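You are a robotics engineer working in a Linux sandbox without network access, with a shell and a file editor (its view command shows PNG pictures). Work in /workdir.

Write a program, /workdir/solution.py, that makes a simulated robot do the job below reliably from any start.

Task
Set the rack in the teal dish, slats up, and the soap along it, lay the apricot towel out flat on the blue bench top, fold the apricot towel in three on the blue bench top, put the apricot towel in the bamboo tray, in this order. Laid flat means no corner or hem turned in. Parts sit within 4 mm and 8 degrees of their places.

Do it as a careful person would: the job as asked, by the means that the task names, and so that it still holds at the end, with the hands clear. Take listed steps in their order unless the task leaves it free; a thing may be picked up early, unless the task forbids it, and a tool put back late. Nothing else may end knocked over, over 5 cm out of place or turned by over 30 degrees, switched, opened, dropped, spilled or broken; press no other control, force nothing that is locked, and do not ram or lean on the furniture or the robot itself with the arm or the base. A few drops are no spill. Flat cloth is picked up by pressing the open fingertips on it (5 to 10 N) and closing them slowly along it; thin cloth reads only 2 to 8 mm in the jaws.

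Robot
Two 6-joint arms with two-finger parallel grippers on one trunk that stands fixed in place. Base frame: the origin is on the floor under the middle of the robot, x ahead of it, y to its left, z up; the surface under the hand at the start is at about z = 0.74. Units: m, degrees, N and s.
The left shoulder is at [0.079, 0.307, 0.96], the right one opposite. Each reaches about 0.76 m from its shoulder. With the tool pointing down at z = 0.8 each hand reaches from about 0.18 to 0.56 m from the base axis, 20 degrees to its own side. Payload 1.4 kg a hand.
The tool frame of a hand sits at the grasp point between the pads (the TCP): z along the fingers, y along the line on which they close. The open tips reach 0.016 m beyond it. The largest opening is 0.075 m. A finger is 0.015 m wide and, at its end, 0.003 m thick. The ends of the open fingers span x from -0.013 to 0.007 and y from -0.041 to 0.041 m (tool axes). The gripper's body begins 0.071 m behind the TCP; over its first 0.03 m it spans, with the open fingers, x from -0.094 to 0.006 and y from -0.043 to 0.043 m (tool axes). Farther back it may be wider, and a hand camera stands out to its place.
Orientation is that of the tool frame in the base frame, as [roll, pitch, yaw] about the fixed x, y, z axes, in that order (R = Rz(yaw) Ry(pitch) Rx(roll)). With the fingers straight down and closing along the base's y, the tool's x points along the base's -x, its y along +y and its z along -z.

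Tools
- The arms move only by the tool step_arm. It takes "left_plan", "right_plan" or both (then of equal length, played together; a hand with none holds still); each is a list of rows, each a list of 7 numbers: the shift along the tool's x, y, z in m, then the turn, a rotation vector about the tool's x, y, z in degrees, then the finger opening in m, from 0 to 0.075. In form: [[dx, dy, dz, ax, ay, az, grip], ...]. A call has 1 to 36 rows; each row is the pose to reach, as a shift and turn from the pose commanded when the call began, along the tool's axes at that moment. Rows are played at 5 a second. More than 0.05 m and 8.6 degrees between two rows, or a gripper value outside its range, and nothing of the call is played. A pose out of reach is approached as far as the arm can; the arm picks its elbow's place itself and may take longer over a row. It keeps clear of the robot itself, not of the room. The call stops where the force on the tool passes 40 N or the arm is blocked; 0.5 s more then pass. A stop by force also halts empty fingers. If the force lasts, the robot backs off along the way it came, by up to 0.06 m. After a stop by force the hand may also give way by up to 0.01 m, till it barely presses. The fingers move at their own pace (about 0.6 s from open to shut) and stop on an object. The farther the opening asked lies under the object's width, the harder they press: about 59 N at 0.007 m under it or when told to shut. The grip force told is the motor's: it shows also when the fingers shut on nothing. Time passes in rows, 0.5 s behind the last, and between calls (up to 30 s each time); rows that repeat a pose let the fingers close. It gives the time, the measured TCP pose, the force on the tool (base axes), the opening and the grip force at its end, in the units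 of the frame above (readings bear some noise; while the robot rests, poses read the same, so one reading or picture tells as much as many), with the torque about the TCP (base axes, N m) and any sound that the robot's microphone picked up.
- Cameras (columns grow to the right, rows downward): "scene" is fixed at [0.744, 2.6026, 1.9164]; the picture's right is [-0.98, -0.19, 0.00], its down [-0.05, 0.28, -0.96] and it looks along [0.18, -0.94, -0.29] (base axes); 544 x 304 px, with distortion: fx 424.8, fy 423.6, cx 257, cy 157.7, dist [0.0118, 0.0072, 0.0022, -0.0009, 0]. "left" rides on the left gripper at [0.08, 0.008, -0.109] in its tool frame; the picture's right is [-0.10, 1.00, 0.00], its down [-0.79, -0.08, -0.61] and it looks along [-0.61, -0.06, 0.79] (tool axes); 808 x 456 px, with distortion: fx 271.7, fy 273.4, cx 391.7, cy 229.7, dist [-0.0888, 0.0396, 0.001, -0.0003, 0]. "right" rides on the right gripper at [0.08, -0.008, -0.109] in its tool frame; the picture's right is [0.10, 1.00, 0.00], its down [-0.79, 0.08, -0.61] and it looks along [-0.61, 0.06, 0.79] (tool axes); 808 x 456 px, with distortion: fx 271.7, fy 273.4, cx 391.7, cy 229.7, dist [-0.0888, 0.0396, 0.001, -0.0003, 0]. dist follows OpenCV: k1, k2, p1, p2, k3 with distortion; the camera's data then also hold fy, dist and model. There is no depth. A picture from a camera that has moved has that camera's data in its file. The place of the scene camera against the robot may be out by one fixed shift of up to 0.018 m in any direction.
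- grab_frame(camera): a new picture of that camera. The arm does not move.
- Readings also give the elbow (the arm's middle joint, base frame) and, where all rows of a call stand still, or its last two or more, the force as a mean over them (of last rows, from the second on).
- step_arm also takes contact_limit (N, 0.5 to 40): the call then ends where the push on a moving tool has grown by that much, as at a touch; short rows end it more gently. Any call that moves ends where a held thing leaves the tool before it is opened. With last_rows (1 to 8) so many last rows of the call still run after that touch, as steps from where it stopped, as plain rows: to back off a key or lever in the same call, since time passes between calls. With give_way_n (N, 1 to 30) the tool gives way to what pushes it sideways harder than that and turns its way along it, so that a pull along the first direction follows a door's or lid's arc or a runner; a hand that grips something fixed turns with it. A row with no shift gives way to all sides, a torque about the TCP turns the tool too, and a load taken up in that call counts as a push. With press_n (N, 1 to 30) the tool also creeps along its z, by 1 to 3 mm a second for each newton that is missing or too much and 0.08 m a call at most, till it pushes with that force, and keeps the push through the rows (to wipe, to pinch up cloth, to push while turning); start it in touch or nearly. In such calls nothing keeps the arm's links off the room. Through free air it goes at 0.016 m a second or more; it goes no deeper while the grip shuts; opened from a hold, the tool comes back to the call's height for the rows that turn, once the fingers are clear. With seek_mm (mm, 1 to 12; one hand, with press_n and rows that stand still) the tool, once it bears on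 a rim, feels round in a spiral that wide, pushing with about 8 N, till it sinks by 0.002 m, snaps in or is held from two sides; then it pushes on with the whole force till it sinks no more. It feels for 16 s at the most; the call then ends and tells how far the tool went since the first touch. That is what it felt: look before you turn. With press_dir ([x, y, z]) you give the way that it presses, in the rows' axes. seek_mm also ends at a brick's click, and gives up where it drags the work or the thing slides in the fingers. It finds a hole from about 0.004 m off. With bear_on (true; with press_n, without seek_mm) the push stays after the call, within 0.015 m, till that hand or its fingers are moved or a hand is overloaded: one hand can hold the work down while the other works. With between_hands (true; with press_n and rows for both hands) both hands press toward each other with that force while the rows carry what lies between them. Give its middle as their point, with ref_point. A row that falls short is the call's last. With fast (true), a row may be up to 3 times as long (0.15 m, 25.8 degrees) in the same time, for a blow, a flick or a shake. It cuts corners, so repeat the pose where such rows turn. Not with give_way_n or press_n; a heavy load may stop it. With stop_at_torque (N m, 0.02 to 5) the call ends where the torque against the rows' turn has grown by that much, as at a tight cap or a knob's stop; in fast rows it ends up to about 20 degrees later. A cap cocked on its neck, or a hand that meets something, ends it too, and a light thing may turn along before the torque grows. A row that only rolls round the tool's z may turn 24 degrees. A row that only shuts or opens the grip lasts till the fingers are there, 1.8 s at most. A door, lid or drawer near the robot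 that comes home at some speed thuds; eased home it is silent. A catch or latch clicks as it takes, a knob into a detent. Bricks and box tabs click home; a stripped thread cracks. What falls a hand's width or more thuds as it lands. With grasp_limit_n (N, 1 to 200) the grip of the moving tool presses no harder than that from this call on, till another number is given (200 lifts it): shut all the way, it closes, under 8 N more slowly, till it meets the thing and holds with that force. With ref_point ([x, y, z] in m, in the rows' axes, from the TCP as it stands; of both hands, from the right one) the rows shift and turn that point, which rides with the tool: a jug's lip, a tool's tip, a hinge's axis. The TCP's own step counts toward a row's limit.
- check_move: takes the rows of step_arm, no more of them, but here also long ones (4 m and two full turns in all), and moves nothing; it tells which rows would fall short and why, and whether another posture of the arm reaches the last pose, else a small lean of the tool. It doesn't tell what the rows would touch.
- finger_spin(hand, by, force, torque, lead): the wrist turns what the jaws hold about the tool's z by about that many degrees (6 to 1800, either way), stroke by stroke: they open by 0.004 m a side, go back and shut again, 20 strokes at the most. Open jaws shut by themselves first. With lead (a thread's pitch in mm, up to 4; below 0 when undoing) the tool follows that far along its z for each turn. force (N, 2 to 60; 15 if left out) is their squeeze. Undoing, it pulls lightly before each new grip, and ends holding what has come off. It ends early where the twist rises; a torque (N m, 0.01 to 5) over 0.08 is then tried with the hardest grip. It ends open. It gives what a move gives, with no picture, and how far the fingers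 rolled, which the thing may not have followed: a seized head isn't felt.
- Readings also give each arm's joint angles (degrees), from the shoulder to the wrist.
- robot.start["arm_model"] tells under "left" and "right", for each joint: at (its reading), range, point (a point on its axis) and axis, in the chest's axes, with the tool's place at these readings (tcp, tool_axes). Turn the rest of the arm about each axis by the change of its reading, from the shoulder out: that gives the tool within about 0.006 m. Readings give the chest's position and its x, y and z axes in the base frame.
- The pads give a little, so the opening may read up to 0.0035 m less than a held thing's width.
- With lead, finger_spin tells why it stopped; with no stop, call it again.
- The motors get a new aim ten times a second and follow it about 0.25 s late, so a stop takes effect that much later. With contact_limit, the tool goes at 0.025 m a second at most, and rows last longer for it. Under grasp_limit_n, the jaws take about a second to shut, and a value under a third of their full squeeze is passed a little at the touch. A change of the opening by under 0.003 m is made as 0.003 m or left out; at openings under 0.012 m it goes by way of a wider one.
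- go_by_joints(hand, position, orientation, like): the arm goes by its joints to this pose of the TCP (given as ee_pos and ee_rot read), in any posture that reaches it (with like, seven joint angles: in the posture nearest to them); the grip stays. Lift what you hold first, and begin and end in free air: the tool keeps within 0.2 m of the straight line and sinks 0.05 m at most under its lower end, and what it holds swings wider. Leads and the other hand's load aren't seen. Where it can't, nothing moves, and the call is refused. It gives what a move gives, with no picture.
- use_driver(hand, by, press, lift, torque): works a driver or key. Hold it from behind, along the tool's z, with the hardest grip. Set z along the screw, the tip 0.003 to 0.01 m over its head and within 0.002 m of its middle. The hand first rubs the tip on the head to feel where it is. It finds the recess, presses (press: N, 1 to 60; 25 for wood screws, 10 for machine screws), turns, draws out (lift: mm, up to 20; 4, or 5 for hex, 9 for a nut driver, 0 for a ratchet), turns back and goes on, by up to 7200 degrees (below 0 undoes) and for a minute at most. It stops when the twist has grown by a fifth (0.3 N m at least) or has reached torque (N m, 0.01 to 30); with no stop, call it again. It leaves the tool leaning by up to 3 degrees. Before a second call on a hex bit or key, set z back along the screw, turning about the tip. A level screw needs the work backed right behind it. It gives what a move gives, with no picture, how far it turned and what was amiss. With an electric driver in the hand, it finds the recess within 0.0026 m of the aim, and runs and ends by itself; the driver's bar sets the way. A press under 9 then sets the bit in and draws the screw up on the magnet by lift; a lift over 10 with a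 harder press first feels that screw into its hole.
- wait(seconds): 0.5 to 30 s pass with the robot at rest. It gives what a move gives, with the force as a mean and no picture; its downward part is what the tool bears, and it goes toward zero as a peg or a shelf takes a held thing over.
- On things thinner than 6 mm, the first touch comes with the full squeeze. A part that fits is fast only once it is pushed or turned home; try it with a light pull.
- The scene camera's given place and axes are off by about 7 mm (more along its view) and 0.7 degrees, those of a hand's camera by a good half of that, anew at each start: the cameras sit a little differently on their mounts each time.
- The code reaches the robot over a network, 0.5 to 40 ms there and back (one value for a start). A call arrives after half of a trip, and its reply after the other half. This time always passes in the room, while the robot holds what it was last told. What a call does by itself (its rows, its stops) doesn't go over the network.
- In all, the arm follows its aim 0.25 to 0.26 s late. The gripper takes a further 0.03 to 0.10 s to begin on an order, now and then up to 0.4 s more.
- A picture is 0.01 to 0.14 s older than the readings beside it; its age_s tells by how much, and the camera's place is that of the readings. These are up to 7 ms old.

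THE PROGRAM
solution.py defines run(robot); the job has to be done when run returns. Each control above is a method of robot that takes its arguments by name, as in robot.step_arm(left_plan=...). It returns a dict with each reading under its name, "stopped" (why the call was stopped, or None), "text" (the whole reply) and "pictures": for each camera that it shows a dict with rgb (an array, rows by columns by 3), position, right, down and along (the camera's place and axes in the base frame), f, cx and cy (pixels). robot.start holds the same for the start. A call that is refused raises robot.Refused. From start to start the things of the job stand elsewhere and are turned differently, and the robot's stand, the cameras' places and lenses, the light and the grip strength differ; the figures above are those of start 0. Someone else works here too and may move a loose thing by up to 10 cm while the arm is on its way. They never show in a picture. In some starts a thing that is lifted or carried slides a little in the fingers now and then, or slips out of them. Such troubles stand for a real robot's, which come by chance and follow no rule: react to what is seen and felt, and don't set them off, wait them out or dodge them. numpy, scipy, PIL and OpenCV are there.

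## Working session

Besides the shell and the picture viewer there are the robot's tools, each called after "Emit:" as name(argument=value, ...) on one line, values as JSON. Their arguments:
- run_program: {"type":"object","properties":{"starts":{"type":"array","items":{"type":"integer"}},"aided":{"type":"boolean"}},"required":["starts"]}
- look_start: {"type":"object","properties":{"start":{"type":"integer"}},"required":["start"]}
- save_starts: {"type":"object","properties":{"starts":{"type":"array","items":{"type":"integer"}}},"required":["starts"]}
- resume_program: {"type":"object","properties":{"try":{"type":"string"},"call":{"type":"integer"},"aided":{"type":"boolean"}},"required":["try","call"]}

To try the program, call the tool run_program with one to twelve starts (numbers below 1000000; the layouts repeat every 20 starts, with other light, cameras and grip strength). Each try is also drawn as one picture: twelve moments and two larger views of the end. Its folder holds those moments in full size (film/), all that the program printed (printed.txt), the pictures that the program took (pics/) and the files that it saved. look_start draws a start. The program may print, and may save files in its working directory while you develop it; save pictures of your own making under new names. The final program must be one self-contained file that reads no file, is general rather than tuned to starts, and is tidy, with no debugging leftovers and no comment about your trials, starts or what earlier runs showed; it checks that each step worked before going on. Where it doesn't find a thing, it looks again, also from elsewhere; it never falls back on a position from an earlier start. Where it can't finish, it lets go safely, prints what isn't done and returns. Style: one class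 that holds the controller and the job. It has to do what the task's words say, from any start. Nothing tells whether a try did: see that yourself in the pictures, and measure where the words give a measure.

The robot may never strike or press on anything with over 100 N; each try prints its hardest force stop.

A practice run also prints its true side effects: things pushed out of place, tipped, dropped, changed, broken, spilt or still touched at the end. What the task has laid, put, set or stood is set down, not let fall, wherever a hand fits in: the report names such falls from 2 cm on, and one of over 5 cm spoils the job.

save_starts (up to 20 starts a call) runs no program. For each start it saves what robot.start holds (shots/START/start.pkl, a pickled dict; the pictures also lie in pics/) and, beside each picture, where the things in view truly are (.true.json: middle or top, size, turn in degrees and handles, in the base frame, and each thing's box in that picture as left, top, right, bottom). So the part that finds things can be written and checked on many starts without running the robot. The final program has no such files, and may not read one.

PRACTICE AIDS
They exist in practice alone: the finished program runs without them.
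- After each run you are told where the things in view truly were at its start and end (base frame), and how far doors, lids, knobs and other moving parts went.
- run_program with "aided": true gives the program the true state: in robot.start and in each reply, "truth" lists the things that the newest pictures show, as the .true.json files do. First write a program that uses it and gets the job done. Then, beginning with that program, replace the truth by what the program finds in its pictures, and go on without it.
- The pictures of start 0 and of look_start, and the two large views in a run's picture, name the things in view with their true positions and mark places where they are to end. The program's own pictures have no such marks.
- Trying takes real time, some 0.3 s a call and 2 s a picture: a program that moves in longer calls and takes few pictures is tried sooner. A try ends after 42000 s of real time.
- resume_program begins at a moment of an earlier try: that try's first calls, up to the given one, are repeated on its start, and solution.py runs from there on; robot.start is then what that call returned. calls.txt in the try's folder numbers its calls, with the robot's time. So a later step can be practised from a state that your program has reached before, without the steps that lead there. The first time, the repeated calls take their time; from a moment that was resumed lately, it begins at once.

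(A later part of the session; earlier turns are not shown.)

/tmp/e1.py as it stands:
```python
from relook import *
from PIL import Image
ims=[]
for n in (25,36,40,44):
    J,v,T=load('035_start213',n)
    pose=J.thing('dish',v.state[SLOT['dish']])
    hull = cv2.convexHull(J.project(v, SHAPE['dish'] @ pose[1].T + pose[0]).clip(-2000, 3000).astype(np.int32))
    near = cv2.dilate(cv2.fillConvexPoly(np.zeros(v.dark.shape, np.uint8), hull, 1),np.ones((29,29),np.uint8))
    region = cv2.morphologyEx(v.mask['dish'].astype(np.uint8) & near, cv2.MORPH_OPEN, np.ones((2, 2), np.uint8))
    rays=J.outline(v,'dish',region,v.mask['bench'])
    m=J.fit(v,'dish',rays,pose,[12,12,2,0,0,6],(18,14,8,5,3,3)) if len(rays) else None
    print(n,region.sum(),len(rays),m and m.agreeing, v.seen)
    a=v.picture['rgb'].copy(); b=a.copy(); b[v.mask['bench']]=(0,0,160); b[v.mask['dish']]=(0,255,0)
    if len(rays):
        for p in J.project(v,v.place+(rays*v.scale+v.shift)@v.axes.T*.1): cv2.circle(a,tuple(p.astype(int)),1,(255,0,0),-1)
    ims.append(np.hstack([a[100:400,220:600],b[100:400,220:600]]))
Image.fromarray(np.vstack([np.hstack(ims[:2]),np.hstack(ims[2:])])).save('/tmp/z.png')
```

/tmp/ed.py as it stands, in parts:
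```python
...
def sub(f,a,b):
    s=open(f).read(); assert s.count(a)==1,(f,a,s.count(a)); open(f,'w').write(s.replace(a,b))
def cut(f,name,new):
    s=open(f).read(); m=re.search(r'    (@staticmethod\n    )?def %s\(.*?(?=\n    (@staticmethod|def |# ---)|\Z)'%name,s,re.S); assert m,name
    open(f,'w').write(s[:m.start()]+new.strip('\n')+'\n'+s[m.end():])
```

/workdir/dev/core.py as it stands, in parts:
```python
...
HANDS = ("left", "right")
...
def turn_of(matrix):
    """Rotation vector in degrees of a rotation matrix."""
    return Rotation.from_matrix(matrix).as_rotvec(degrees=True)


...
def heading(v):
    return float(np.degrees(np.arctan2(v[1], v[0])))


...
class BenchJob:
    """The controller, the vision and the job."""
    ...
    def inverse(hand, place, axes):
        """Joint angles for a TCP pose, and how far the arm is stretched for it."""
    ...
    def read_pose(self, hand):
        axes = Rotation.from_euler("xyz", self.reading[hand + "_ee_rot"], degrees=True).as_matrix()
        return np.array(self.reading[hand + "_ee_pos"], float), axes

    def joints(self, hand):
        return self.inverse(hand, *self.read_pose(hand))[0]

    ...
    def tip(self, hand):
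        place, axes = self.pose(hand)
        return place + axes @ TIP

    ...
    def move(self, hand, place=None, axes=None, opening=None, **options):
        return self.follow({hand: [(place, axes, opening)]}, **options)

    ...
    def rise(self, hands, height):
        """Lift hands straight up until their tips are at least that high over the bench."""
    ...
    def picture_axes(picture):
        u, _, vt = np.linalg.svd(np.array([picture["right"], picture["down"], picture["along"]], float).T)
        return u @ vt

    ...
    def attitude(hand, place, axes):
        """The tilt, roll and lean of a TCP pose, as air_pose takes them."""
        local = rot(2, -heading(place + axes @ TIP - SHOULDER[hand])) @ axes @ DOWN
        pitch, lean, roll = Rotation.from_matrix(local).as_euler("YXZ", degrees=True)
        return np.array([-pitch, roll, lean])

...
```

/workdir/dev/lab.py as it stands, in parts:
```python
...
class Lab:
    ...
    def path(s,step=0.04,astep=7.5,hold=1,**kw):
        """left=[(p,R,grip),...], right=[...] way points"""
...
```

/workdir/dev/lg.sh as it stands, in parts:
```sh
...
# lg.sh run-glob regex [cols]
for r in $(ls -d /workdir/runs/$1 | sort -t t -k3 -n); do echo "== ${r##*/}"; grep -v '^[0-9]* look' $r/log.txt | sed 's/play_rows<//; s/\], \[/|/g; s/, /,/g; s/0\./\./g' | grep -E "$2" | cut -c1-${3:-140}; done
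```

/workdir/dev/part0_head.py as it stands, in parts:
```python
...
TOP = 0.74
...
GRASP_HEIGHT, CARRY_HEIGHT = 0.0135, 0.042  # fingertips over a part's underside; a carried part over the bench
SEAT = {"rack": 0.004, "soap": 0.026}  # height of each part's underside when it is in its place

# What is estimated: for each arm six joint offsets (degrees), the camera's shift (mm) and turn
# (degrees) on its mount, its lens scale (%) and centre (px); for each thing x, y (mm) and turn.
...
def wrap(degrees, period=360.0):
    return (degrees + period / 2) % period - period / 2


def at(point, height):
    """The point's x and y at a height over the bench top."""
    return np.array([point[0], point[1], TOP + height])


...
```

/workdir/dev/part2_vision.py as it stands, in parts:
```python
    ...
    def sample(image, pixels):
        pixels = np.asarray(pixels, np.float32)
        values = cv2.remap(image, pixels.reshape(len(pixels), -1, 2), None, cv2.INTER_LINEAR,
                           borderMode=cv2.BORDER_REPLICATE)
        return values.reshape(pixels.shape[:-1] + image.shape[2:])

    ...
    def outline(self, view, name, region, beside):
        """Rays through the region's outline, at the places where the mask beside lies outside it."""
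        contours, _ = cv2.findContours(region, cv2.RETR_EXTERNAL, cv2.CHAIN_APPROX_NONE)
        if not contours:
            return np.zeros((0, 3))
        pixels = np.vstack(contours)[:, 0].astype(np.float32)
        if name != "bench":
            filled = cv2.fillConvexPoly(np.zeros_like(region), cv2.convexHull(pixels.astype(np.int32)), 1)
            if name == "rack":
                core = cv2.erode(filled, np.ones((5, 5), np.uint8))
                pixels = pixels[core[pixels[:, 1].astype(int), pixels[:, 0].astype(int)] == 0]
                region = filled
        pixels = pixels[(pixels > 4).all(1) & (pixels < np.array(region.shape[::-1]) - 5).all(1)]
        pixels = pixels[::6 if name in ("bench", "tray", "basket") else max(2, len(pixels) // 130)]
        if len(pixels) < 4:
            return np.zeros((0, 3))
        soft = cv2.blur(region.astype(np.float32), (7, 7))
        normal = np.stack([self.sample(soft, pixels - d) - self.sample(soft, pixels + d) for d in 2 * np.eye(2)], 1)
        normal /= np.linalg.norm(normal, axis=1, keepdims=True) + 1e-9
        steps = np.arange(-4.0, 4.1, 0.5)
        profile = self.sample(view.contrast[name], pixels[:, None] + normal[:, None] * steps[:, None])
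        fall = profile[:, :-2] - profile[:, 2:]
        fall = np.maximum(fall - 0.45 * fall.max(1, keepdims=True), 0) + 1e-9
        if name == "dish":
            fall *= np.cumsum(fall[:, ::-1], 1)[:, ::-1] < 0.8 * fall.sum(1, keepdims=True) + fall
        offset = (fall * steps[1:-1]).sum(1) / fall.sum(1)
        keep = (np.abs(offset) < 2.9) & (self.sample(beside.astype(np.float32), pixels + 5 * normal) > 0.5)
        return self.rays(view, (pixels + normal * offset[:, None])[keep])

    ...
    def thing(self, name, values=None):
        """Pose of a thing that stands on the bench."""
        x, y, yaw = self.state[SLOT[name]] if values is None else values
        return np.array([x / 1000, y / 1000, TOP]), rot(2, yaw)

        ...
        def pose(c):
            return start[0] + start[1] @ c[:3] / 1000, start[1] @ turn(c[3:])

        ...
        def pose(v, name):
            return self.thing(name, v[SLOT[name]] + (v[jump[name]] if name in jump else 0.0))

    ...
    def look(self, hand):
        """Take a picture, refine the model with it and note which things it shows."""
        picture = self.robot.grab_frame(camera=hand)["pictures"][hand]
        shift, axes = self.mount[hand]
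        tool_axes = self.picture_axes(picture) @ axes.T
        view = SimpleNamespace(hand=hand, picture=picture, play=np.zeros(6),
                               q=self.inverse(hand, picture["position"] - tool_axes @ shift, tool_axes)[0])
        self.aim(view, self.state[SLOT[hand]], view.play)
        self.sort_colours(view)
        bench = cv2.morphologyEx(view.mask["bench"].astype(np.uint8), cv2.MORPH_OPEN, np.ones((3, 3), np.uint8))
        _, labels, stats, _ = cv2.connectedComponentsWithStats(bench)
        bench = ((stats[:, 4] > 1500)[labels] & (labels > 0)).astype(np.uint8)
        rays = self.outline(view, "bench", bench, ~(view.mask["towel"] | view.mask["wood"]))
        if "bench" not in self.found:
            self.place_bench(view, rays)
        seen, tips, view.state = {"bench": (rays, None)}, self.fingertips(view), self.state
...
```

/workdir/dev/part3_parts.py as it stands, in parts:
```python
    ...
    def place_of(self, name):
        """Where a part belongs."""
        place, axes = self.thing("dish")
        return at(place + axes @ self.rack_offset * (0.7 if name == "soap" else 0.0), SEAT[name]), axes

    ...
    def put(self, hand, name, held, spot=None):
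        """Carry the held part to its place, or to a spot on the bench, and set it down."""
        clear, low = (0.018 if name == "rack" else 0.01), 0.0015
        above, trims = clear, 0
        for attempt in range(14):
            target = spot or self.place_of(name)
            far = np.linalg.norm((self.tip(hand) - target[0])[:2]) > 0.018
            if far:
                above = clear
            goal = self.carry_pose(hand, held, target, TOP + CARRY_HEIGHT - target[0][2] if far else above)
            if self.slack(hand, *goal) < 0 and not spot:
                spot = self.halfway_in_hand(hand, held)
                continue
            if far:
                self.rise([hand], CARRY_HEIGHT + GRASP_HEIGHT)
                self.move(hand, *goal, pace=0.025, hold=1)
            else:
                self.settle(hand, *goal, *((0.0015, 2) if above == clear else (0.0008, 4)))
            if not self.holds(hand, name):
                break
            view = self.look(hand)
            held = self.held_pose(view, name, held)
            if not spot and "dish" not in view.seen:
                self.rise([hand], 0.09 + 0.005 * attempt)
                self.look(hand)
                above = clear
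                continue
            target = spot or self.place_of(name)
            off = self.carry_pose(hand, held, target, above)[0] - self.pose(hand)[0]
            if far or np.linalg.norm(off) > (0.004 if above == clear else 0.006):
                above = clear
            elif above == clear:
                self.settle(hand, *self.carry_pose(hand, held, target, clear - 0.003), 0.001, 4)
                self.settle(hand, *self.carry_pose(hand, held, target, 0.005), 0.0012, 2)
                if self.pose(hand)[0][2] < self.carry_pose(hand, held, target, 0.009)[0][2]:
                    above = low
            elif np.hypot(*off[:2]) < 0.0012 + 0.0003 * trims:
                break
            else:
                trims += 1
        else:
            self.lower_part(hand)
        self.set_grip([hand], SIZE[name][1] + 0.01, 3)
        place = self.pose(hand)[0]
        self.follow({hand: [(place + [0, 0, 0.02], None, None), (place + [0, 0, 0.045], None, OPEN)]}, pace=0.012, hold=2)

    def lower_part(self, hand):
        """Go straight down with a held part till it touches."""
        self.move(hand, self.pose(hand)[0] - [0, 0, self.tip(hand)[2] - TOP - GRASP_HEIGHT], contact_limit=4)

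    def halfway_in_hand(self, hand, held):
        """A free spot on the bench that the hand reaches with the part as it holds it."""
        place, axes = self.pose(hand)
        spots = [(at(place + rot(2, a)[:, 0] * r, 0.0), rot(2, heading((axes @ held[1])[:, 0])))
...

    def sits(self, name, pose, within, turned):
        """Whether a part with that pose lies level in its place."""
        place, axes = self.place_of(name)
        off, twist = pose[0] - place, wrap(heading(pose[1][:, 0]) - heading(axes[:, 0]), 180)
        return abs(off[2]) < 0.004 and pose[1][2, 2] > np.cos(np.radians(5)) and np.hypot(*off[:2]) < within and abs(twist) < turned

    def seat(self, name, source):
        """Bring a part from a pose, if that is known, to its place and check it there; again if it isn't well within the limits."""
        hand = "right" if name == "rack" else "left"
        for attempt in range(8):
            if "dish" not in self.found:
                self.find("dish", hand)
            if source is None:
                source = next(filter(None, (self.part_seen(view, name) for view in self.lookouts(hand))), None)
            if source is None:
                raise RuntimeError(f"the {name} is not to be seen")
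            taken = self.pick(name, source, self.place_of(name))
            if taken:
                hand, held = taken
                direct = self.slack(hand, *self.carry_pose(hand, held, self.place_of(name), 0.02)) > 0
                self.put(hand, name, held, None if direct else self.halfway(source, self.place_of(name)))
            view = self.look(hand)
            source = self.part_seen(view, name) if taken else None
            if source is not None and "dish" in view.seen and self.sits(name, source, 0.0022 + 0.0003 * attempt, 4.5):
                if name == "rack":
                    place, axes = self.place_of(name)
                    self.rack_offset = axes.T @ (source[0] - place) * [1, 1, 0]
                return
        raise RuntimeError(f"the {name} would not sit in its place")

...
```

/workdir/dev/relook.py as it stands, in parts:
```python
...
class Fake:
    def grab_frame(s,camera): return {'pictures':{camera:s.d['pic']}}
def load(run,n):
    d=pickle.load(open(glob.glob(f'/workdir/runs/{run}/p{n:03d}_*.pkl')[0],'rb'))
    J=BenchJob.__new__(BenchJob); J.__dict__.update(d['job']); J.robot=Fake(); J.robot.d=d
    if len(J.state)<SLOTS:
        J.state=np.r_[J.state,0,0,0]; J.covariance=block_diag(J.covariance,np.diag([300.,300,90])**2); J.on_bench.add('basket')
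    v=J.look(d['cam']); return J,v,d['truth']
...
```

```bash
cd /workdir/dev; export PYTHONPATH=$PYTHONPATH:.; cat > /tmp/e2.py <<'E'
from relook import *
import os
np.set_printoptions(precision=1,suppress=True)
for run in ('035_start213','035_start208','035_start204','035_start201'):
  for hand in HANDS:
    out=[]; 
    for f in sorted(glob.glob(f'/workdir/runs/{run}/p*_{hand}.pkl')):
        n=int(os.path.basename(f)[1:4]); d=pickle.load(open(f,'rb'))
        J=BenchJob.__new__(BenchJob); J.__dict__.update(d['job']); h=d['cam']
        pic=d['pic']; shift,axes=J.mount[h]; p,R=J.read_pose(h); ta=J.picture_axes(pic)@axes.T
        out.append(np.r_[(pic['position']-p-R@shift)*1e3, R.T@(pic['position']-p)*1e3, turn_of(R.T@ta), heading(R[:,0]), np.degrees(np.arccos(-R[2,2]))])
    o=np.array(out); print(run,hand,len(o),'mount0',J.mount[hand][0]*1e3,'mean',o[:,3:9].mean(0),'sd',o[:,3:9].std(0).round(2))
    if run[-3:]=='213' and hand=='left': print(o[::3])
E
python3 /tmp/e2.py
```

```text
035_start213 left 39 mount0 [  81.3    8.  -109.9] mean [  80.3    7.  -109.9    0.    -0.    -0. ] sd [0.7 0.8 0.5 0.1 0.1 0. ]
[[  -0.2   -0.3   -0.3   81.4    7.7 -109.6   -0.     0.    -0.   169.9    0.4]
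 [  -1.8   -1.    -0.2   80.     6.4 -109.5    0.    -0.1   -0.    78.3    7.9]
 [  -2.3   -1.     0.1   79.5    6.2 -109.7    0.    -0.    -0.    68.4    8.2]
 [  -1.8   -1.1   -0.5   79.6    6.7 -109.4   -0.    -0.    -0.    68.3    1.1]
 [  -1.8   -1.    -0.4   79.6    6.7 -109.5    0.    -0.1   -0.    68.1    0.8]
 [  -1.8   -1.1   -0.2   79.6    6.7 -109.7   -0.    -0.     0.    68.6    1.6]
 [  -2.1   -0.8   -0.5   79.7    6.3 -109.4   -0.1   -0.1    0.1   68.1    1.6]
 [  -2.    -0.8   -0.4   79.8    6.4 -109.5   -0.    -0.     0.    68.3    1.6]
 [  -0.7   -0.3    0.7   80.9    7.4 -110.7   -0.    -0.    -0.1  166.1   64. ]
 [  -1.7   -1.     1.    80.     6.3 -109.5    0.    -0.1   -0.1   92.8   61.1]
 [   0.1    0.1    0.4   81.     8.  -110.2    0.1    0.1    0.   177.6   23. ]
 [  -0.1   -0.     0.1   81.4    7.9 -110.     0.     0.     0.   177.4   23. ]
 [  -0.3   -0.     0.3   81.3    7.9 -110.2    0.1   -0.    -0.   166.2   40. ]]
035_start213 right 66 mount0 [  80.4   -9.1 -109. ] mean [  80.9   -8.5 -109.5    0.    -0.    -0. ] sd [0.5 0.5 0.5 0.1 0.  0. ]
035_start208 left 53 mount0 [  80.1    9.3 -109.5] mean [  80.2    8.9 -110.     0.     0.    -0. ] sd [0.5 0.5 0.5 0.  0.  0. ]
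035_start208 right 36 mount0 [  81.6   -7.4 -109. ] mean [  80.4   -7.1 -109.2    0.     0.    -0. ] sd [0.7 0.8 0.4 0.  0.  0. ]
035_start204 left 46 mount0 [  79.2    8.2 -109.5] mean [  79.7    8.5 -109.1   -0.     0.     0. ] sd [0.4 0.3 0.4 0.  0.1 0. ]
035_start204 right 49 mount0 [  80.6   -7.1 -109.4] mean [  80.2   -7.2 -109.1    0.1    0.     0. ] sd [0.4 0.3 0.3 0.  0.  0. ]
035_start201 left 43 mount0 [  81.7    8.3 -109.4] mean [  80.8    7.8 -110.2    0.     0.     0. ] sd [0.5 0.8 0.5 0.  0.  0. ]
035_start201 right 36 mount0 [  80.5   -9.3 -108.7] mean [  80.7   -8.6 -109.5    0.1    0.     0. ] sd [0.4 0.8 0.5 0.  0.  0. ]
```

```bash
cd /workdir/dev; export PYTHONPATH=$PYTHONPATH:.; cat ed.py; cat > /tmp/p.py <<'E'
from ed import *
sub('part2_vision.py','''        picture = self.robot.grab_frame(camera=hand)["pictures"][hand]
        shift, axes = self.mount[hand]
        tool_axes = self.picture_axes(picture) @ axes.T
        view = SimpleNamespace(hand=hand, picture=picture, play=np.zeros(6),
                               q=self.inverse(hand, picture["position"] - tool_axes @ shift, tool_axes)[0])
''','''        self.reading.update(self.robot.grab_frame(camera=hand))
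        view = SimpleNamespace(hand=hand, picture=self.reading["pictures"][hand], play=np.zeros(6), q=self.joints(hand))
''')
sub('part2_vision.py','''        pixels = pixels[::6 if name in ("bench", "tray", "basket") else max(2, len(pixels) // 130)]
''','''        pixels = pixels[self.sample(cv2.dilate(beside.astype(np.uint8), np.ones((11, 11), np.uint8)), pixels) > 0] if len(pixels) else pixels
        pixels = pixels[::6 if name in ("bench", "tray", "basket") else max(2, len(pixels) // 130)]
''')
sub('part3_parts.py','''self.rack_offset * (0.7 if name == "soap" else 0.0)''','''self.rack_offset * (0.5 if name == "soap" else 0.0)''')
sub('part3_parts.py','''        above, trims = clear, 0
''','''        above, trims, checks = clear, 0, 0
''')
sub('part3_parts.py','''            if not spot and "dish" not in view.seen:
                self.rise([hand], 0.09 + 0.005 * attempt)
                self.look(hand)
                above = clear
                continue
''','''            if not spot and "dish" not in view.seen and checks < 2:
                self.rise([hand], 0.1 + 0.03 * checks)
                self.look(hand)
                above, checks = clear, checks + 1
                continue
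''')
sub('part3_parts.py','for attempt in range(14):\n            target = spot','for _ in range(14):\n            target = spot')
cut('part3_parts.py','lower_part','''    def lower_part(self, hand):
        """Go straight down with a held part till it touches."""
        for height, limit in ((CARRY_HEIGHT, 20), (0.0, 6), (0.0, 6)):
            drop = self.tip(hand)[2] - TOP - GRASP_HEIGHT - height
            if drop > 0.002:
                self.move(hand, self.pose(hand)[0] - [0, 0, drop], contact_limit=limit)
''')
cut('part3_parts.py','sits','''    def sits(self, name, pose, within, turned):
        """Whether a part with that pose lies level in its place: in the middle of the dish, the soap also of the rack."""
        place, axes = self.thing("dish")
        off, twist = (pose[0] - at(place, SEAT[name])) @ axes, wrap(heading(pose[1][:, 0]) - heading(axes[:, 0]), 180)
        aside = max(np.hypot(*off[:2]), np.hypot(*(off - self.rack_offset * (name == "soap"))[:2]))
        return abs(off[2]) < 0.0045 and pose[1][2, 2] > np.cos(np.radians(6.5)) and aside < within and abs(twist) < turned
''')
sub('part3_parts.py','''self.sits(name, source, 0.0022 + 0.0003 * attempt, 4.5)''','''self.sits(name, source, SEATED[name] + 0.0002 * attempt, 4.5)''')
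sub('part0_head.py','''# What is estimated''','''SEATED = {"rack": 0.0018, "soap": 0.0022}  # how far off a part may be seen, so as to be well within its limit
XXX
# What is estimated''')
s=open('part0_head.py').read().replace('\n\nSEATED','\nSEATED').replace('XXX\n','\n'); open('part0_head.py','w').write(s)
E
python3 /tmp/p.py; sed -n 36,50p part0_head.py; ./build.sh; python3 /tmp/e1.py
```

```text
import re
def sub(f,a,b):
    s=open(f).read(); assert s.count(a)==1,(f,a,s.count(a)); open(f,'w').write(s.replace(a,b))
def cut(f,name,new):
    s=open(f).read(); m=re.search(r'    (@staticmethod\n    )?def %s\(.*?(?=\n    (@staticmethod|def |# ---)|\Z)'%name,s,re.S); assert m,name
    open(f,'w').write(s[:m.start()]+new.strip('\n')+'\n'+s[m.end():])
SIZE = {"bench": (0.69, 1.186, 0.036), "dish": (0.104, 0.064, 0.016), "rack": (0.09, 0.05, 0.022),
        "soap": (0.07, 0.044, 0.024), "tray": (0.329, 0.209, 0.02), "basket": (0.2, 0.2, 0.035)}
TOWEL = (0.45, 0.26)
CELL = 0.002  # the grain of charts of the bench
STANDING = {"dish": 0.052, "tray": 0.02, "basket": 0.036}  # heights of what the towel has to keep off
HANG = {hand: np.array([0.52, 0.03 * SIDE[hand]]) for hand in HANDS}  # where each hand lets the towel hang
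HANG_HEIGHT = 0.635
SIDEWAYS = {hand: -98.0 * SIDE[hand] for hand in HANDS}  # the roll at which cloth leaves the jaws toward the other hand
GRASP_HEIGHT, CARRY_HEIGHT = 0.0135, 0.042  # fingertips over a part's underside; a carried part over the bench
SEAT = {"rack": 0.004, "soap": 0.026}  # height of each part's underside when it is in its place
SEATED = {"rack": 0.0018, "soap": 0.0022}  # how far off a part may be seen, so as to be well within its limit

# What is estimated: for each arm six joint offsets (degrees), the camera's shift (mm) and turn
# (degrees) on its mount, its lens scale (%) and centre (px); for each thing x, y (mm) and turn.
SLOT = {"left": slice(0, 15), "right": slice(15, 30), "bench": slice(30, 33), "dish": slice(33, 36),
25 5994 42 42 {'bench', 'dish'}
36 3985 22 21 {'bench', 'dish'}
40 5489 30 30 {'bench', 'dish'}
44 5467 28 28 {'bench', 'dish'}
```

```bash
cd /workdir/dev; ./ev.sh '035*' | cut -c1-260
```

```text
== 035_start200
!held SEAT@38 SEAT@68 
 64@67: 
 73@89:Ra T.325 LC22 RA91 
 98@127:Lh T.401 LC24 RB86 spr(LC24 RA90) flap(.37) c[B41,A79,D189] 
 123@174: I(.418 .130 .0489 .437 F .43) a[] 
 137@197:La 
 167@246:La T.42 LD42 RB18 
 185@277:Rh T.461 LD15 RB16 spr(LD14 RB15) flap(.54) c[C6,D77] 
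 208@323: I(.402 .212 .0638 .380 F .55) a[A5] 
 220@346:Rf T.463 LC19 RA24 spr(LC21 RA27) flap(.46) c[B5,D215,C22,D6] a[D6] ste(LD26 RA27) 
 254@419:LfRf cur(LD24 RA26) laid(.95) 
 259@436: I(.437 .278 .1154 .498 T .98) CHEC@445 pull(.98) a[] c[C6] a[C3] a[C5] end(.94) sssssssss I(.288 .175 .0481 .307 F .41) FOLD@519T stack(.032 .0106 .0) down(.36) I(.168 .263 .0419 .298 F .38) PUT_@562T CHEC@565
== 035_start201
SEAT@35 SEAT@65 
 70@65: 
 80@88:Ra T.325 LC11 RA98 
 99@122:Lh T.44 LC6 RA19 spr(LC7 RA19) flap(.53) c[B4] a[B3] 
 129@183:Rf T.445 LC64 RB24 spr(LC65 RB27) flap(.39) c[A10] 
 150@225:Rf T.48 LD22 RB29 spr(LD23 RB29) flap(.42) c[A10] 
 173@268: I(.417 .163 .0541 .411 F .46) a[C7] 
 186@296:Lf T.479 LC25 RA17 spr(LC27 RA15) flap(.64) c[B3] a[B5] ste(LC31 RB35) 
 214@354:LfRf cur(LC29 RB34) laid(.94) 
 219@371: I(.434 .272 .1157 .505 T .97) CHEC@382 pull(.97) a[B4] c[A4] a[A4] end(.94) sssssssss I(.281 .157 .0421 .300 F .36) FOLD@445T stack(.032 .0097 .0) down(.34) I(.160 .288 .0444 .316 F .36) PUT_@494T CHEC@498
== 035_start202
!force SEAT@52 SEAT@78 
 80@77: 
 89@100:Ra T.329 LC37 RA96 
 108@128:Lh T.461 LC37 RA21 spr(LC37 RA15) flap(.45) c[A4,A87] 
 131@167: I(.440 .155 .0527 .438 F .46) a[D9] 
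 143@192:Lf T.478 LD23 RB13 spr(LD25 RB8) flap(.45) c[A3] a[A3] ste(LD27 RA33) 
 171@248:LfRf cur(LD24 RA31) laid(.92) 
 176@264: I(.434 .281 .1158 .505 T .98) CHEC@278 pull(.98) a[D7] c[C8] a[C3] end(.97) sssssssss I(.310 .174 .0496 .299 F .43) FOLD@337F 
 217@337: I(.307 .175 .0492 .300 F .43) a[D75] 
 230@361:Rf T.333 LC24 RA143 
 250@402:Lh T.465 LC32 RA21 spr(LC32 RA21) flap(.48) c[B3] a[B3] 
 279@457:Rf T.474 LD30 RB21 spr(LD31 RB26) flap(.4) c[A10,D8] 
 300@499:Rf T.477 LD15 RB25 spr(LD18 RB27) flap(.46) c[A6,D6] 
 324@544:
== 035_start204
SEAT@33 SEAT@58 
 63@58: 
 72@78:Ra T.354 LC21 RA95 
 97@117:Lh T.37 LC9 RA9 spr(LC12 RA6) flap(.29) c[A58,A102] 
 134@182: I(.379 .122 .0369 .381 F .32) 
 146@201:La T.359 LD44 RA28 
 172@251:Rh T.381 LC31 RA27 spr(LC30 RA30) flap(.41) c[C95,C11,D4] a[D5] 
 214@334:Lf T.482 LD26 RB23 spr(LD29 RB22) flap(.39) c[A5,B5] a[A3] ste(LD30 RA29) 
 242@388:LfRf cur(LD29 RA28) laid(.94) 
 247@405: I(.426 .277 .0990 .499 F .98) c[D183,C209,C8] c[C205,C10,A6] a[] 
 263@433:Rf T.477 LC28 RA20 spr(LC31 RA22) flap(.44) c[] 
 285@473:Rf T.466 LC32 RA19 spr(LC33 RA20) flap(.47) c[] 
 308@514: I(.428 .161 .0541 .363 F .49) a[] 
 332@560:La
== 035_start205
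!held SEAT@70 SEAT@101 
 100@101: 
 114@126:Ra T.29 LB33 RD140 
 139@168:Lh T.429 LA70 RC41 spr(LA82 RC42) flap(.33) c[C118] 
 163@220: I(.374 .164 .0491 .379 F .43) a[B63] 
 177@244:Lf T.432 LB78 RC28 !arm w spr(LB84 RC29) flap(.1) c[] 
 198@283:Lf 
 199@284:Lf 
 200@285:Lf 
 201@286:Lf 
 205@291: I(.208 .145 .0248 .226 F .21) 
 243@318: I(.308 .158 .0369 .281 F .21) 
 280@347: I(.306 .156 .0368 .276 F .21) 
 316@375: I(.299 .154 .0364 .265 F .21) 
 353@404: I(.539 .203 .0509 .556 F .21) !held 
 366@419:La T.286 LC101 RB17 
 392@461:Rh T.402 LD43 RB10 spr(LD42 RB11) flap(.39) c[] 
 421@521: I(.422 .139 .0513 .430 F .43) a[] 
 437@547:La
== 035_start208
SEAT@85 SEAT@122 
 127@121: 
 136@144:Ra T.321 LC34 RA91 
 161@186:Lh T.431 LD41 RB24 spr(LD41 RB26) flap(.44) c[A5,B4] a[A3] 
 190@248:Rf T.482 LC26 RA24 spr(LC29 RA26) flap(.49) c[B4,D6] 
 212@295:Rf T.492 LC24 RA28 spr(LC22 RA28) flap(.52) c[B5,D6] a[D11] !held ste(RA29) 
 249@366:Rf 
 270@397:Rf T.481 LC30 RA27 spr(LC34 RA26) flap(.48) c[B5,D7] 
 299@452: I(.442 .173 .0567 .438 F .5) a[B4] 
 312@474:Rf T.479 LD26 RB26 spr(LD22 RB29) flap(.45) c[A3,D213,C7] a[C9] ste(LC29 RB35) 
 340@527:LfRf cur(LC26 RB33) laid(.96) 
 345@543:
== 035_start209
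SEAT@41 SEAT@63 
 69@63: 
 78@86:Ra T.339 LC22 RA98 
 97@116:Lh T.449 LC20 RA17 spr(LC23 RA14) flap(.52) c[B4] a[B3] 
 126@171:Rf T.476 LD33 RB24 spr(LD32 RB26) flap(.4) c[A11,D7] 
 160@232:Rf T.474 LD20 RB25 spr(LD24 RB28) flap(.46) c[D97,A9] 
 184@280: I(.417 .181 .0619 .341 F .52) a[C10] 
 196@307:Lf T.482 LC26 RA26 spr(LC29 RA24) flap(.59) c[B4] a[B4] ste(LC31 RB33) 
 224@372:LfRf cur(LC26 RB31) laid(.94) 
 229@388: I(.431 .271 .1151 .500 T .98) CHEC@401 pull(.98) a[] c[D7] a[D5] end(.97) sssssssss I(.278 .165 .0440 .307 F .38) FOLD@460T !held stack(.032 .0078 .56) thin(.032 .0078) I(.273 .164 .0433 .301 F .37) !held stack(.042 .011 .0) down(.31) I(.156 .281 .04
 310@536: I(.192 .271 .0479 .302 F .35) 
 322@558:La
== 035_start210
SEAT@39 SEAT@71 
 73@70: 
 83@98:Ra T.342 LC11 RA92 
 102@129:Lh T.407 LC9 RA22 spr(LC10 RA20) flap(.35) c[A11] 
 132@186: I(.434 .122 .0450 .454 F .4) a[D29] a[] 
 155@225:Ra T.424 LC53 RA49 
 174@260:Lh T.454 LC76 RA20 spr(LC82 RA22) flap(.45) c[B5,A89] 
 197@303: I(.438 .137 .0553 .454 F .48) a[B4] 
 209@323:Rf T.481 LD28 RB26 spr(LD29 RB27) flap(.57) c[] 
 230@362:Rf T.491 LD51 RB26 spr(RB25) 
 248@398:Rf T.483 LD24 RB23 spr(LD24 RB26) flap(.56) c[D5] 
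 271@439: I(.438 .194 .0698 .393 F .58) a[D5] 
 284@461:Lf T.47 LD21 RB32 spr(LD23 RB29) flap(.41) c[B7,A4] a[A4] ste(LD24 RA33) 
 312@514:LfRf cur(LD25 RA31) laid(.94) 
 317@530: I(.427 .277 .1127 .499 F .98) c[A9,B17,C12,D8] a[D5] c[A4,B5,C9] a[A4] 
 340@575:LfRf
== 035_start211
SEAT@40 SEAT@65 
 72@65: 
 84@92:Ra T.336 LC26 RA97 
 103@120:Lh T.449 LC16 RA52 spr(LC15 RA37) flap(.47) c[B4,C192] a[B8] 
 135@179:Rf T.4 LC37 RB19 spr(LC38 RB23) flap(.39) c[C6,C101] 
 157@226:Rf T.476 LD29 RB24 spr(LD19 RB24) flap(.43) c[A4] 
 180@269: I(.405 .163 .0526 .403 F .45) a[C8] 
 193@294:Lf T.467 LC30 RA35 spr(LC26 RA34) flap(.59) c[B5,A7,A84] a[B7] ste(LC34 RB26) 
 221@349:LfRf cur(LC28 RB25) laid(.88) 
 226@364: I(.434 .262 .1093 .487 F .92) c[D49,C9] a[] c[A42,D195,D60,C178,C195] 
 243@395:Lf T.463 LC24 RA20 spr(LC23 RA12) flap(.49) c[B4] a[] 
 268@441:Lf T.459 LC24 RA30 spr(LC25 RA25) flap(.52) c[A10,B4] a[B3] ste(LC27 RB37) 
 298@500:LfRf cur(LC23 RB34) laid(.93) 
 303@515: I(.446 .266 .1168 .507 T .99) CHEC@532 pull(.99) a[] c[] c[] a[] a[A9] end(.96) sssssssss I(.283 .171 .0462 .307 F .39) FOLD@610T stack(.032 .0072 .67) thin(.032 .0072) I(.276 .173 .0448 .294 F .39) stack(.042 .0087 .67) thin(.042 .0087) I(.276 .171 
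 429@760:
== 035_start213
!force SEAT@134 SEAT@191 
 204@190: !held 
 215@216:Ra T.308 LC29 RA80 
 240@261:Lh T.441 LC20 RA42 spr(LC22 RA45) flap(.44) c[] 
 264@307: I(.437 .147 .0529 .423 F .45) a[D5] 
 277@336:Lf T.481 LD22 RB15 spr(LD24 RB12) flap(.45) c[A5] a[A3] ste(LD28 RA40) 
 305@389:LfRf cur(LD25 RA38) laid(.93) 
 310@404: I(.438 .276 .1144 .500 T .98) CHEC@421 pull(.98) a[] c[] c[B7] c[] a[B6] end(.97) ss FOLD@457F 
 345@460:Lf T.466 LA15 RC25 spr(LA15 RC26) flap(.44) c[D6] a[D3] ste(LA17 RD29) 
 373@511:LfRf cur(LA13 RD28) laid(.85) 
 378@527: I(.405 .277 .1059 .457 F .89) a[D3] 
 390@555:Rf
== 035_start215
SEAT@35 !held SEAT@83 
 81@83: 
 90@105:Ra T.198 LC13 RA127 
 117@150:Lh T.443 LC16 RA22 spr(LC15 RA22) flap(.54) c[A50] 
 140@198: I(.418 .211 .0709 .425 F .6) a[D9] 
 152@217:Lf 
 153@223:Lf T.468 LD36 RB14 spr(LD33 RB8) flap(.61) c[A4] a[A4] ste(LD37 RA29) 
 181@278:LfRf cur(LD36 RA28) laid(.9) 
 186@293: I(.445 .264 .1136 .509 T .95) CHEC@307 pull(.95) a[D7] c[C7] c[C7] c[] a[C6] end(.97) sssssssss I(.286 .166 .0453 .301 F .4) FOLD@370T stack(.032 .0105 .0) down(.29) I(.158 .256 .0380 .273 F .33) PUT_@416T CHEC@419
== 035_start216
SEAT@46 SEAT@110 
 123@109: 
 133@134:Ra T.328 LC30 RA86 
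 152@164:Lh T.436 LC29 RA32 spr(LC31 RA32) flap(.33) c[] 
 182@222: I(.411 .126 .0413 .410 F .35) a[D5] 
 195@244:Lf T.481 LD25 RB25 spr(LD26 RB24) flap(.38) c[A8,B6] a[] 
 218@285:Lf T.479 LD27 RB23 spr(LD26 RB22) flap(.44) c[A8,B9] a[] 
 245@335: I(.416 .172 .0591 .432 F .48) a[C8] 
 259@358:Lf T.467 LC27 RA22 spr(LC28 RA25) flap(.52) c[B3] a[B3] ste(LC33 RB30) 
 287@413:LfRf cur(LC30 RB29) laid(.94) 
 292@428: I(.439 .266 .1143 .499 T .97) CHEC@443 pull(.97) a[] c[A46,A3] c[A3] c[] a[] a[] FOLD@478F 
 327@478: I(.444 .268 .1163 .493 T .99) c[D11,C7] a[C6] c[] 
 344@509:Lf T.472 LC27 RA19 spr(LC26 RA19) flap(.49) c[B3] a[B3] ste(LC37 RB31) 
 373@563:LfRf
```

```bash
cd /workdir/dev; awk '$1>=186 && $1<=243 || /## (taken|spread|flap|inspect )/' ../runs/035_start205/log.txt | grep -v ' look ' | sed 's/play_rows<//; s/  */ /g; s/0\./\./g; s/, /,/g' | cut -c1-210 | sed -n 7,62p
```

```text
189 262.1 take_lowest<find_second_corner 8 R[ .566 -.077 .188] w.0749 F[1.8,-.9,1.0] 
191 264.2 take_lowest<find_second_corner 7 R[.558 .017 .179] w.0749 F[-3.0,-1.3,.6] 
192 27.3 set_grip<take_lowest<find_second_corner<spread_out 4 R[.558 .017 .18 ] w.0047 F[-.5,-.4,-.1] 
 ## taken 192 .432 LB78 RC28 [[595,-28,561],[582,26,544],[556,-11,181],[554,-14,185]] .09
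193 275.4 sweep<turn_line<lay_flap 20 L[.56 .235 .507] w.0047 F[-.7,.0,-1.1] R[ .527 -.092 .321] w.0047 F[-.2,.3,.5] stopped in row 20 (left hand): the arm was blocked; the commanded pose is now the measured
 ## spread 193 LB84 RC29 [[647,196,482],[574,266,430],[504,-98,339],[500,-98,338]] .26
194 276.2 sweep<lead_edge<lay_flap 28 L[.562 .235 .502] w.0047 F[.0,-.3,-1.9] R[ .527 -.092 .32 ] w.0047 F[1.2,1.4,-.4] left hand out of reach,approached as far as the arm can: row 1 (row 1: joint 3 at its end 
195 277.7 set_grip<let_go<find_second_corner<spread_out 3 R[ .527 -.093 .319] w.0746 F[.3,.2,.8] 
196 28.3 sweep<let_go<find_second_corner 10 R[ .479 -.167 .408] w.0746 F[-.9,-1.6,-2.5] 
 ## flap 196 LA94 [[619,195,439],[618,237,423],[608,232,67],[588,199,78]] .1
197 283.7 views_of<corners_near 14 R[ .476 -.051 .169] w.0746 F[1.2,.2,-.1] 
199 284.8 sweep<hang<find_second_corner 12 L[.563 .233 .503] w.0047 F[-1.3,1.8,-4.3] left hand out of reach,approached as far as the arm can: row 1 (row 1: joint 3 at its end (1 is at the shoulder); short by .0
200 285.6 sweep<hang<find_second_corner 13 L[.561 .235 .511] w.0047 F[1.1,.1,2.5] left hand out of reach,approached as far as the arm can: row 1 (row 1: joint 3 at its end (1 is at the shoulder); short by .007 
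201 286.4 sweep<hang<find_second_corner 12 L[.562 .234 .506] w.0047 F[-.8,.5,-3.0] left hand out of reach,approached as far as the arm can: row 1 (row 1: joint 3 at its end (1 is at the shoulder); short by .006
202 288.1 move<make_room 6 R[ .42 -.24 .222] w.0746 F[2.3,.9,2.1] 
203 288.9 sweep<set_down<spread_out 23 L[.562 .234 .513] w.0047 F[.8,1.1,1.3] left hand out of reach,approached as far as the arm can: row 1 (row 1: joint 3 at its end (1 is at the shoulder); short by .004 m an
204 29.4 set_grip<let_go<set_down<spread_out 3 L[.561 .235 .512] w.0746 F[.1,.0,.3] 
205 291.2 sweep<let_go<set_down 9 L[.563 .234 .51 ] w.0746 F[-.5,.6,-2.9] left hand out of reach,approached as far as the arm can: row 1 (row 1: joint 3 at its end (1 is at the shoulder); short by .007 m and 4.
206 292.0 views_of<inspect 15 L[.555 .237 .512] w.0746 F[-1.2,1.6,-3.1] R[ .419 -.231 .221] w.0746 F[-1.5,-2.2,-1.0] left hand out of reach,approached as far as the arm can: row 1 (row 1: joint 3 at its end (1 
209 293.3 views_of<inspect 15 L[.558 .239 .511] w.0746 F[1.4,-1.0,2.2] R[ .442 -.219 .219] w.0746 F[-2.8,-.4,-1.9] left hand out of reach,approached as far as the arm can: row 1 (row 1: joint 3 at its end (1 is
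 ## inspect 211 mid [.571 .222] yaw 13 span .208 depth .145 ext [.167 .247] area .0248 diag .226 flat False TRUE .21 top 85 diag 215 104 [[518,84,4],[669,151,4],[615,276,3],[593,222,3]] 
212 294.8 hover<take_anywhere 17 L[.558 .238 .5 ] w.0746 F[1.2,.5,2.8] left hand out of reach,approached as far as the arm can: row 1 (row 1: joint 3 at its end (1 is at the shoulder); short by .016 m and 5.0 d
214 295.9 move<pinch 31 L[.558 .239 .496] w.0546 F[-1.3,1.5,-4.3] left hand out of reach,approached as far as the arm can: row 1 (row 1: joint 3,4 at its end (1 is at the shoulder); short by .009 m and 2.0 degr
215 296.6 press<pinch<take_anywhere<take_hold 8 L[.557 .239 .498] w.0546 F[1.3,.4,3.1] left hand out of reach,approached as far as the arm can: row 1 (row 1: joint 3,4 at its end (1 is at the shoulder); short b
216 297.4 press<pinch<take_anywhere<take_hold 8 L[.557 .239 .498] w.0546 F[1.1,-.8,2.3] left hand out of reach,approached as far as the arm can: row 1 (row 1: joint 3,4 at its end (1 is at the shoulder); short 
217 298.1 press<pinch<take_anywhere<take_hold 8 L[.557 .239 .498] w.0546 F[.6,-.9,1.4] left hand out of reach,approached as far as the arm can: row 1 (row 1: joint 3,4 at its end (1 is at the shoulder); short b
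218 299.4 set_grip<let_go<take_anywhere<take_hold 3 L[.557 .239 .495] w.0746 F[-.5,.6,-1.0] 
219 30.1 sweep<let_go<take_anywhere 9 L[.557 .239 .495] w.0746 F[-.5,.8,-1.0] left hand out of reach,approached as far as the arm can: row 1 (row 1: joint 3,4 at its end (1 is at the shoulder); short by .007 m 
220 30.9 hover<take_anywhere 16 L[.558 .239 .487] w.0746 F[.1,-.3,-2.1] left hand out of reach,approached as far as the arm can: row 1 (row 1: joint 3,4 at its end (1 is at the shoulder); short by .019 m and 6.
222 302.4 move<pinch 30 L[.556 .239 .491] w.0546 F[1.1,-.6,2.1] left hand out of reach,approached as far as the arm can: row 1 (row 1: joint 3,4 at its end (1 is at the shoulder); short by .01 m and 2.0 degrees
223 303.1 press<pinch<take_anywhere<take_hold 8 L[.556 .239 .49 ] w.0546 F[.9,-.2,2.7] left hand out of reach,approached as far as the arm can: row 1 (row 1: joint 3,4 at its end (1 is at the shoulder); short b
224 303.9 press<pinch<take_anywhere<take_hold 8 L[.556 .239 .49 ] w.0546 F[1.0,-1.2,2.8] left hand out of reach,approached as far as the arm can: row 1 (row 1: joint 3,4 at its end (1 is at the shoulder); short
225 304.6 press<pinch<take_anywhere<take_hold 8 L[.557 .239 .49 ] w.0546 F[1.2,.9,4.0] left hand out of reach,approached as far as the arm can: row 1 (row 1: joint 3,4 at its end (1 is at the shoulder); short b
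226 305.9 set_grip<let_go<take_anywhere<take_hold 3 L[.557 .24 .49 ] w.0746 F[.6,.2,.4] 
227 306.6 sweep<let_go<take_anywhere 9 L[.557 .24 .489] w.0746 F[.1,.1,1.5] left hand out of reach,approached as far as the arm can: row 1 (row 1: joint 3,4 at its end (1 is at the shoulder); short by .008 m an
228 307.4 hover<take_anywhere 15 L[.557 .238 .481] w.0746 F[-.7,.0,-1.1] left hand out of reach,approached as far as the arm can: row 1 (row 1: joint 3,4 at its end (1 is at the shoulder); short by .022 m and 6
230 308.7 move<pinch 30 L[.555 .235 .469] w.0546 F[-1.1,-.1,-3.3] left hand out of reach,approached as far as the arm can: row 2 (row 2: joint 3,4 at its end (1 is at the shoulder); short by .017 m and 2.0 degr
231 309.4 press<pinch<take_anywhere<take_hold 8 L[.555 .235 .471] w.0546 F[1.3,-.4,2.0] left hand out of reach,approached as far as the arm can: row 1 (row 1: joint 3,4 at its end (1 is at the shoulder); short 
232 31.1 press<pinch<take_anywhere<take_hold 8 L[.555 .235 .472] w.0546 F[.9,.1,2.8] left hand out of reach,approached as far as the arm can: row 1 (row 1: joint 3,4 at its end (1 is at the shoulder); short by 
233 31.8 press<pinch<take_anywhere<take_hold 8 L[.555 .235 .472] w.0546 F[.3,-.7,4.8] left hand out of reach,approached as far as the arm can: row 1 (row 1: joint 3,4 at its end (1 is at the shoulder); short by
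234 312.2 set_grip<let_go<take_anywhere<take_hold 3 L[.555 .234 .473] w.0746 F[-.3,.1,.2] 
235 312.9 sweep<let_go<take_anywhere 9 L[.555 .234 .473] w.0746 F[-.3,1.0,.0] left hand out of reach,approached as far as the arm can: row 1 (row 1: joint 3,4 at its end (1 is at the shoulder); short by .007 m 
236 313.6 hover<take_anywhere 14 L[.555 .233 .469] w.0746 F[.9,-.1,2.8] left hand out of reach,approached as far as the arm can: row 1 (row 1: joint 3,4 at its end (1 is at the shoulder); short by .026 m and 6.
238 314.7 move<pinch 29 L[.556 .232 .465] w.0546 F[1.0,.6,2.8] left hand out of reach,approached as far as the arm can: row 1 (row 1: joint 3,4 at its end (1 is at the shoulder); short by .007 m and 2.0 degrees
239 315.4 press<pinch<take_anywhere<take_hold 8 L[.556 .232 .465] w.0546 F[.5,.1,2.1] left hand out of reach,approached as far as the arm can: row 1 (row 1: joint 3,4 at its end (1 is at the shoulder); short by
240 316.1 press<pinch<take_anywhere<take_hold 8 L[.557 .232 .464] w.0546 F[1.1,-.5,4.7] left hand out of reach,approached as far as the arm can: row 1 (row 1: joint 3,4 at its end (1 is at the shoulder); short 
241 316.9 press<pinch<take_anywhere<take_hold 8 L[.557 .232 .463] w.0546 F[-.4,1.2,-2.8] left hand out of reach,approached as far as the arm can: row 1 (row 1: joint 3,4 at its end (1 is at the shoulder); short
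242 318.2 set_grip<let_go<take_anywhere<take_hold 3 L[.557 .232 .463] w.0746 F[-.2,.6,-.4] 
243 318.9 sweep<let_go<take_anywhere 9 L[.557 .232 .463] w.0746 F[-.2,.3,-.4] left hand out of reach,approached as far as the arm can: row 1 (row 1: joint 3,4 at its end (1 is at the shoulder); short by .006 m 
 ## inspect 249 mid [.592 .271] yaw -5 span .308 depth .158 ext [.185 .377] area .0369 diag .281 flat False TRUE .21 top 85 diag 215 104 [[516,84,4],[667,151,4],[613,276,3],[591,222,3]] 
 ## inspect 286 mid [.587 .269] yaw -3 span .306 depth .156 ext [.183 .363] area .0368 diag .276 flat False TRUE .21 top 85 diag 215 104 [[517,85,4],[668,152,4],[614,277,3],[592,223,3]] 
 ## inspect 322 mid [.584 .266] yaw -1 span .299 depth .154 ext [.175 .351] area .0364 diag .265 flat False TRUE .21 top 85 diag 215 104 [[517,85,4],[668,152,4],[614,277,3],[592,223,3]] 
 ## inspect 359 mid [.617 .399] yaw -1 span .539 depth .203 ext [.237 .6 ] area .0509 diag .556 flat False TRUE .21 top 85 diag 215 104 [[517,85,4],[668,152,4],[614,277,3],[592,223,3]] 
 ## taken 389 .286 LC101 RB17 [[473,-17,237],[469,41,230],[548,-15,434],[544,26,422]] .12
 ## taken 413 .402 LD43 RB10 [[476,-45,624],[532,-20,622],[397,39,250],[440,-10,264]] .1
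 ## spread 414 LD42 RB11 [[485,-83,361],[536,-64,332],[456,315,365],[511,292,334]] .35
```

```bash
cd /workdir/dev; export PYTHONPATH=$PYTHONPATH:.; cat > /tmp/e3.py <<'E'
from relook import *
for n in (178,179,180,192,193,194,199,206,214,243,316,353,356,360,366):
    d=pickle.load(open(f'/workdir/runs/035_start205/st/{n}.pkl','rb')); J=BenchJob.__new__(BenchJob); J.__dict__.update(d)
    r=J.reading; print(n,r['left_joint angles'],r['left_elbow'],J.joints('left'),'stretch %.4f'%J.inverse('left',*J.read_pose('left'))[1], J.attitude('left',*J.pose('left')), J.tip('left')*1e3)
E
python3 /tmp/e3.py; grep -E '^(178|179|193|194) ' ../runs/035_start205/log.txt | cut -c1-600; ls ../runs/035_start205 | head -5;  grep -E '^ *(193|194)\b' ../runs/035_start205/calls.txt | cut -c1-400
```

```text
178 [37.1, 34.0, 0.0, 12.9, 52.7, 96.2, -96.4] [0.1942, 0.1989, 1.179] [ 37.1  32.   17.1  50.6  96.3 -96.4] stretch 0.5160 [ 79.9 -97.8   0.6] [ 542.3   20.7 1349.9]
179 [37.1, 34.0, 0.0, 13.1, 52.5, 96.3, -96.4] [0.1931, 0.1989, 1.1788] [ 37.2  33.3  14.5  51.8  96.3 -96.4] stretch 0.5162 [ 80.  -97.8   0.6] [ 542.1   20.4 1350.4]
180 [37.1, 34.0, 0.0, 13.1, 52.5, 96.3, -96.4] [0.1931, 0.1989, 1.1788] [ 37.2  33.3  14.5  51.8  96.3 -96.4] stretch 0.5162 [ 80.  -97.8   0.6] [ 542.1   20.4 1350.4]
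192 [37.2, 33.8, 0.0, 13.2, 52.4, 96.3, -96.4] [0.1931, 0.1989, 1.1788] [ 37.2  32.7  15.5  51.2  96.3 -96.4] stretch 0.5162 [ 80.1 -97.8   0.6] [ 541.7   20.5 1351.2]
193 [14.9, 38.7, 0.0, 1.0, 85.2, 95.6, -88.5] [0.239, 0.2519, 1.1658] [ 14.9  26.3  26.4  72.2  95.6 -88.5] stretch 0.5131 [ 54.8 -92.8   0.7] [ 560.3  234.9 1246.9]
194 [14.9, 38.2, 0.0, 3.2, 84.4, 95.6, -88.5] [0.237, 0.2531, 1.1681] [ 14.9  28.   24.1  73.8  95.6 -88.5] stretch 0.5142 [ 54.  -92.9   0.7] [ 562.2  234.6 1242.5]
199 [15.1, 38.0, 0.0, 3.8, 83.9, 95.9, -88.5] [0.236, 0.253, 1.168] [ 15.1  28.4  23.4  73.9  95.8 -88.5] stretch 0.5144 [ 54.1 -92.9   0.9] [ 563.2  233.5 1242.6]
206 [15.6, 37.7, 0.0, 1.9, 84.6, 97.7, -84.2] [0.235, 0.251, 1.169] [ 15.6  26.   25.9  72.3  97.7 -84.2] stretch 0.5133 [ 55.8 -88.8   2.1] [ 555.3  237.2 1251.6]
214 [15.9, 38.9, 0.0, 1.9, 85.6, 99.5, -80.4] [0.2392, 0.249, 1.165] [ 15.9  27.3  25.6  73.5  99.6 -80.4] stretch 0.5135 [ 53.7 -85.4   3.5] [ 557.6  238.7 1235.7]
243 [17.9, 41.9, 0.0, 1.5, 88.0, 103.6, -69.5] [0.247, 0.2401, 1.156] [ 17.9  29.9  26.1  75.3 103.7 -69.5] stretch 0.5132 [ 49.5 -75.9   7.1] [ 556.7  231.5 1202.8]
316 [16.5, 50.5, 0.0, 1.6, 87.8, 106.0, -55.4] [0.2742, 0.2361, 1.128] [ 16.6  38.5  26.   75.2 106.1 -55.4] stretch 0.5133 [ 41.7 -62.9  10.5] [ 582.4  238.1 1124.9]
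353 [15.9, 55.7, 0.0, 6.9, 87.6, 105.3, -40.7] [0.2889, 0.2351, 1.109] [ 15.9  49.1  20.3  80.7 105.3 -40.6] stretch 0.5154 [ 31.4 -48.3  11.6] [ 584.9  232.6 1044.9]
356 [15.8, 53.8, 0.0, 11.6, 85.9, 105.2, -39.9] [0.284, 0.2371, 1.1161] [ 15.8  50.9  17.4  82.9 105.3 -39.9] stretch 0.5160 [ 30.4 -47.7  11.7] [ 583.3  234.  1040.2]
360 [2.6, 50.3, 0.0, 63.9, 66.0, 89.6, -0.1] [0.2828, 0.2901, 1.1281] [ 2.5 50.4 63.8 66.  89.6 -0.1] stretch 0.4678 [-0.3 -0.4  0.1] [492.3 283.8 822. ]
366 [2.9, 61.5, 0.0, 55.0, 63.8, 88.6, -0.8] [0.3122, 0.287, 1.0861] [ 2.9 61.5 55.  63.9 88.6 -0.8] stretch 0.4833 [-0.5 -0.5 -0.6] [516.7 278.2 772.6]
178 251.0 play_rows<sweep<hang<find_second_corner 28 L[0.542 0.021 0.61 ] w0.0049 F[0.3, -0.5, -1.4] 
179 253.1 play_rows<move<sight_corner 8 R[0.383 0.024 0.214] w0.0749 F[-0.8, -4.5, -1.2] 
193 275.4 play_rows<sweep<turn_line<lay_flap 20 L[0.56  0.235 0.507] w0.0047 F[-0.7, 0.0, -1.1] R[ 0.527 -0.092  0.321] w0.0047 F[-0.2, 0.3, 0.5] stopped in row 20 (left hand): the arm was blocked; the commanded pose is now the measured
194 276.2 play_rows<sweep<lead_edge<lay_flap 28 L[0.562 0.235 0.502] w0.0047 F[0.0, -0.3, -1.9] R[ 0.527 -0.092  0.32 ] w0.0047 F[1.2, 1.4, -0.4]  left hand out of reach, approached as far as the arm can: row 1 (row 1: joint 3 at its end (1 is at the shoulder); short by 0.005 m and 3.0 degrees)
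calls.txt
film
film.png
log.txt
p002_left.pkl
193 275.4 s step_arm
194 276.2 s step_arm
```

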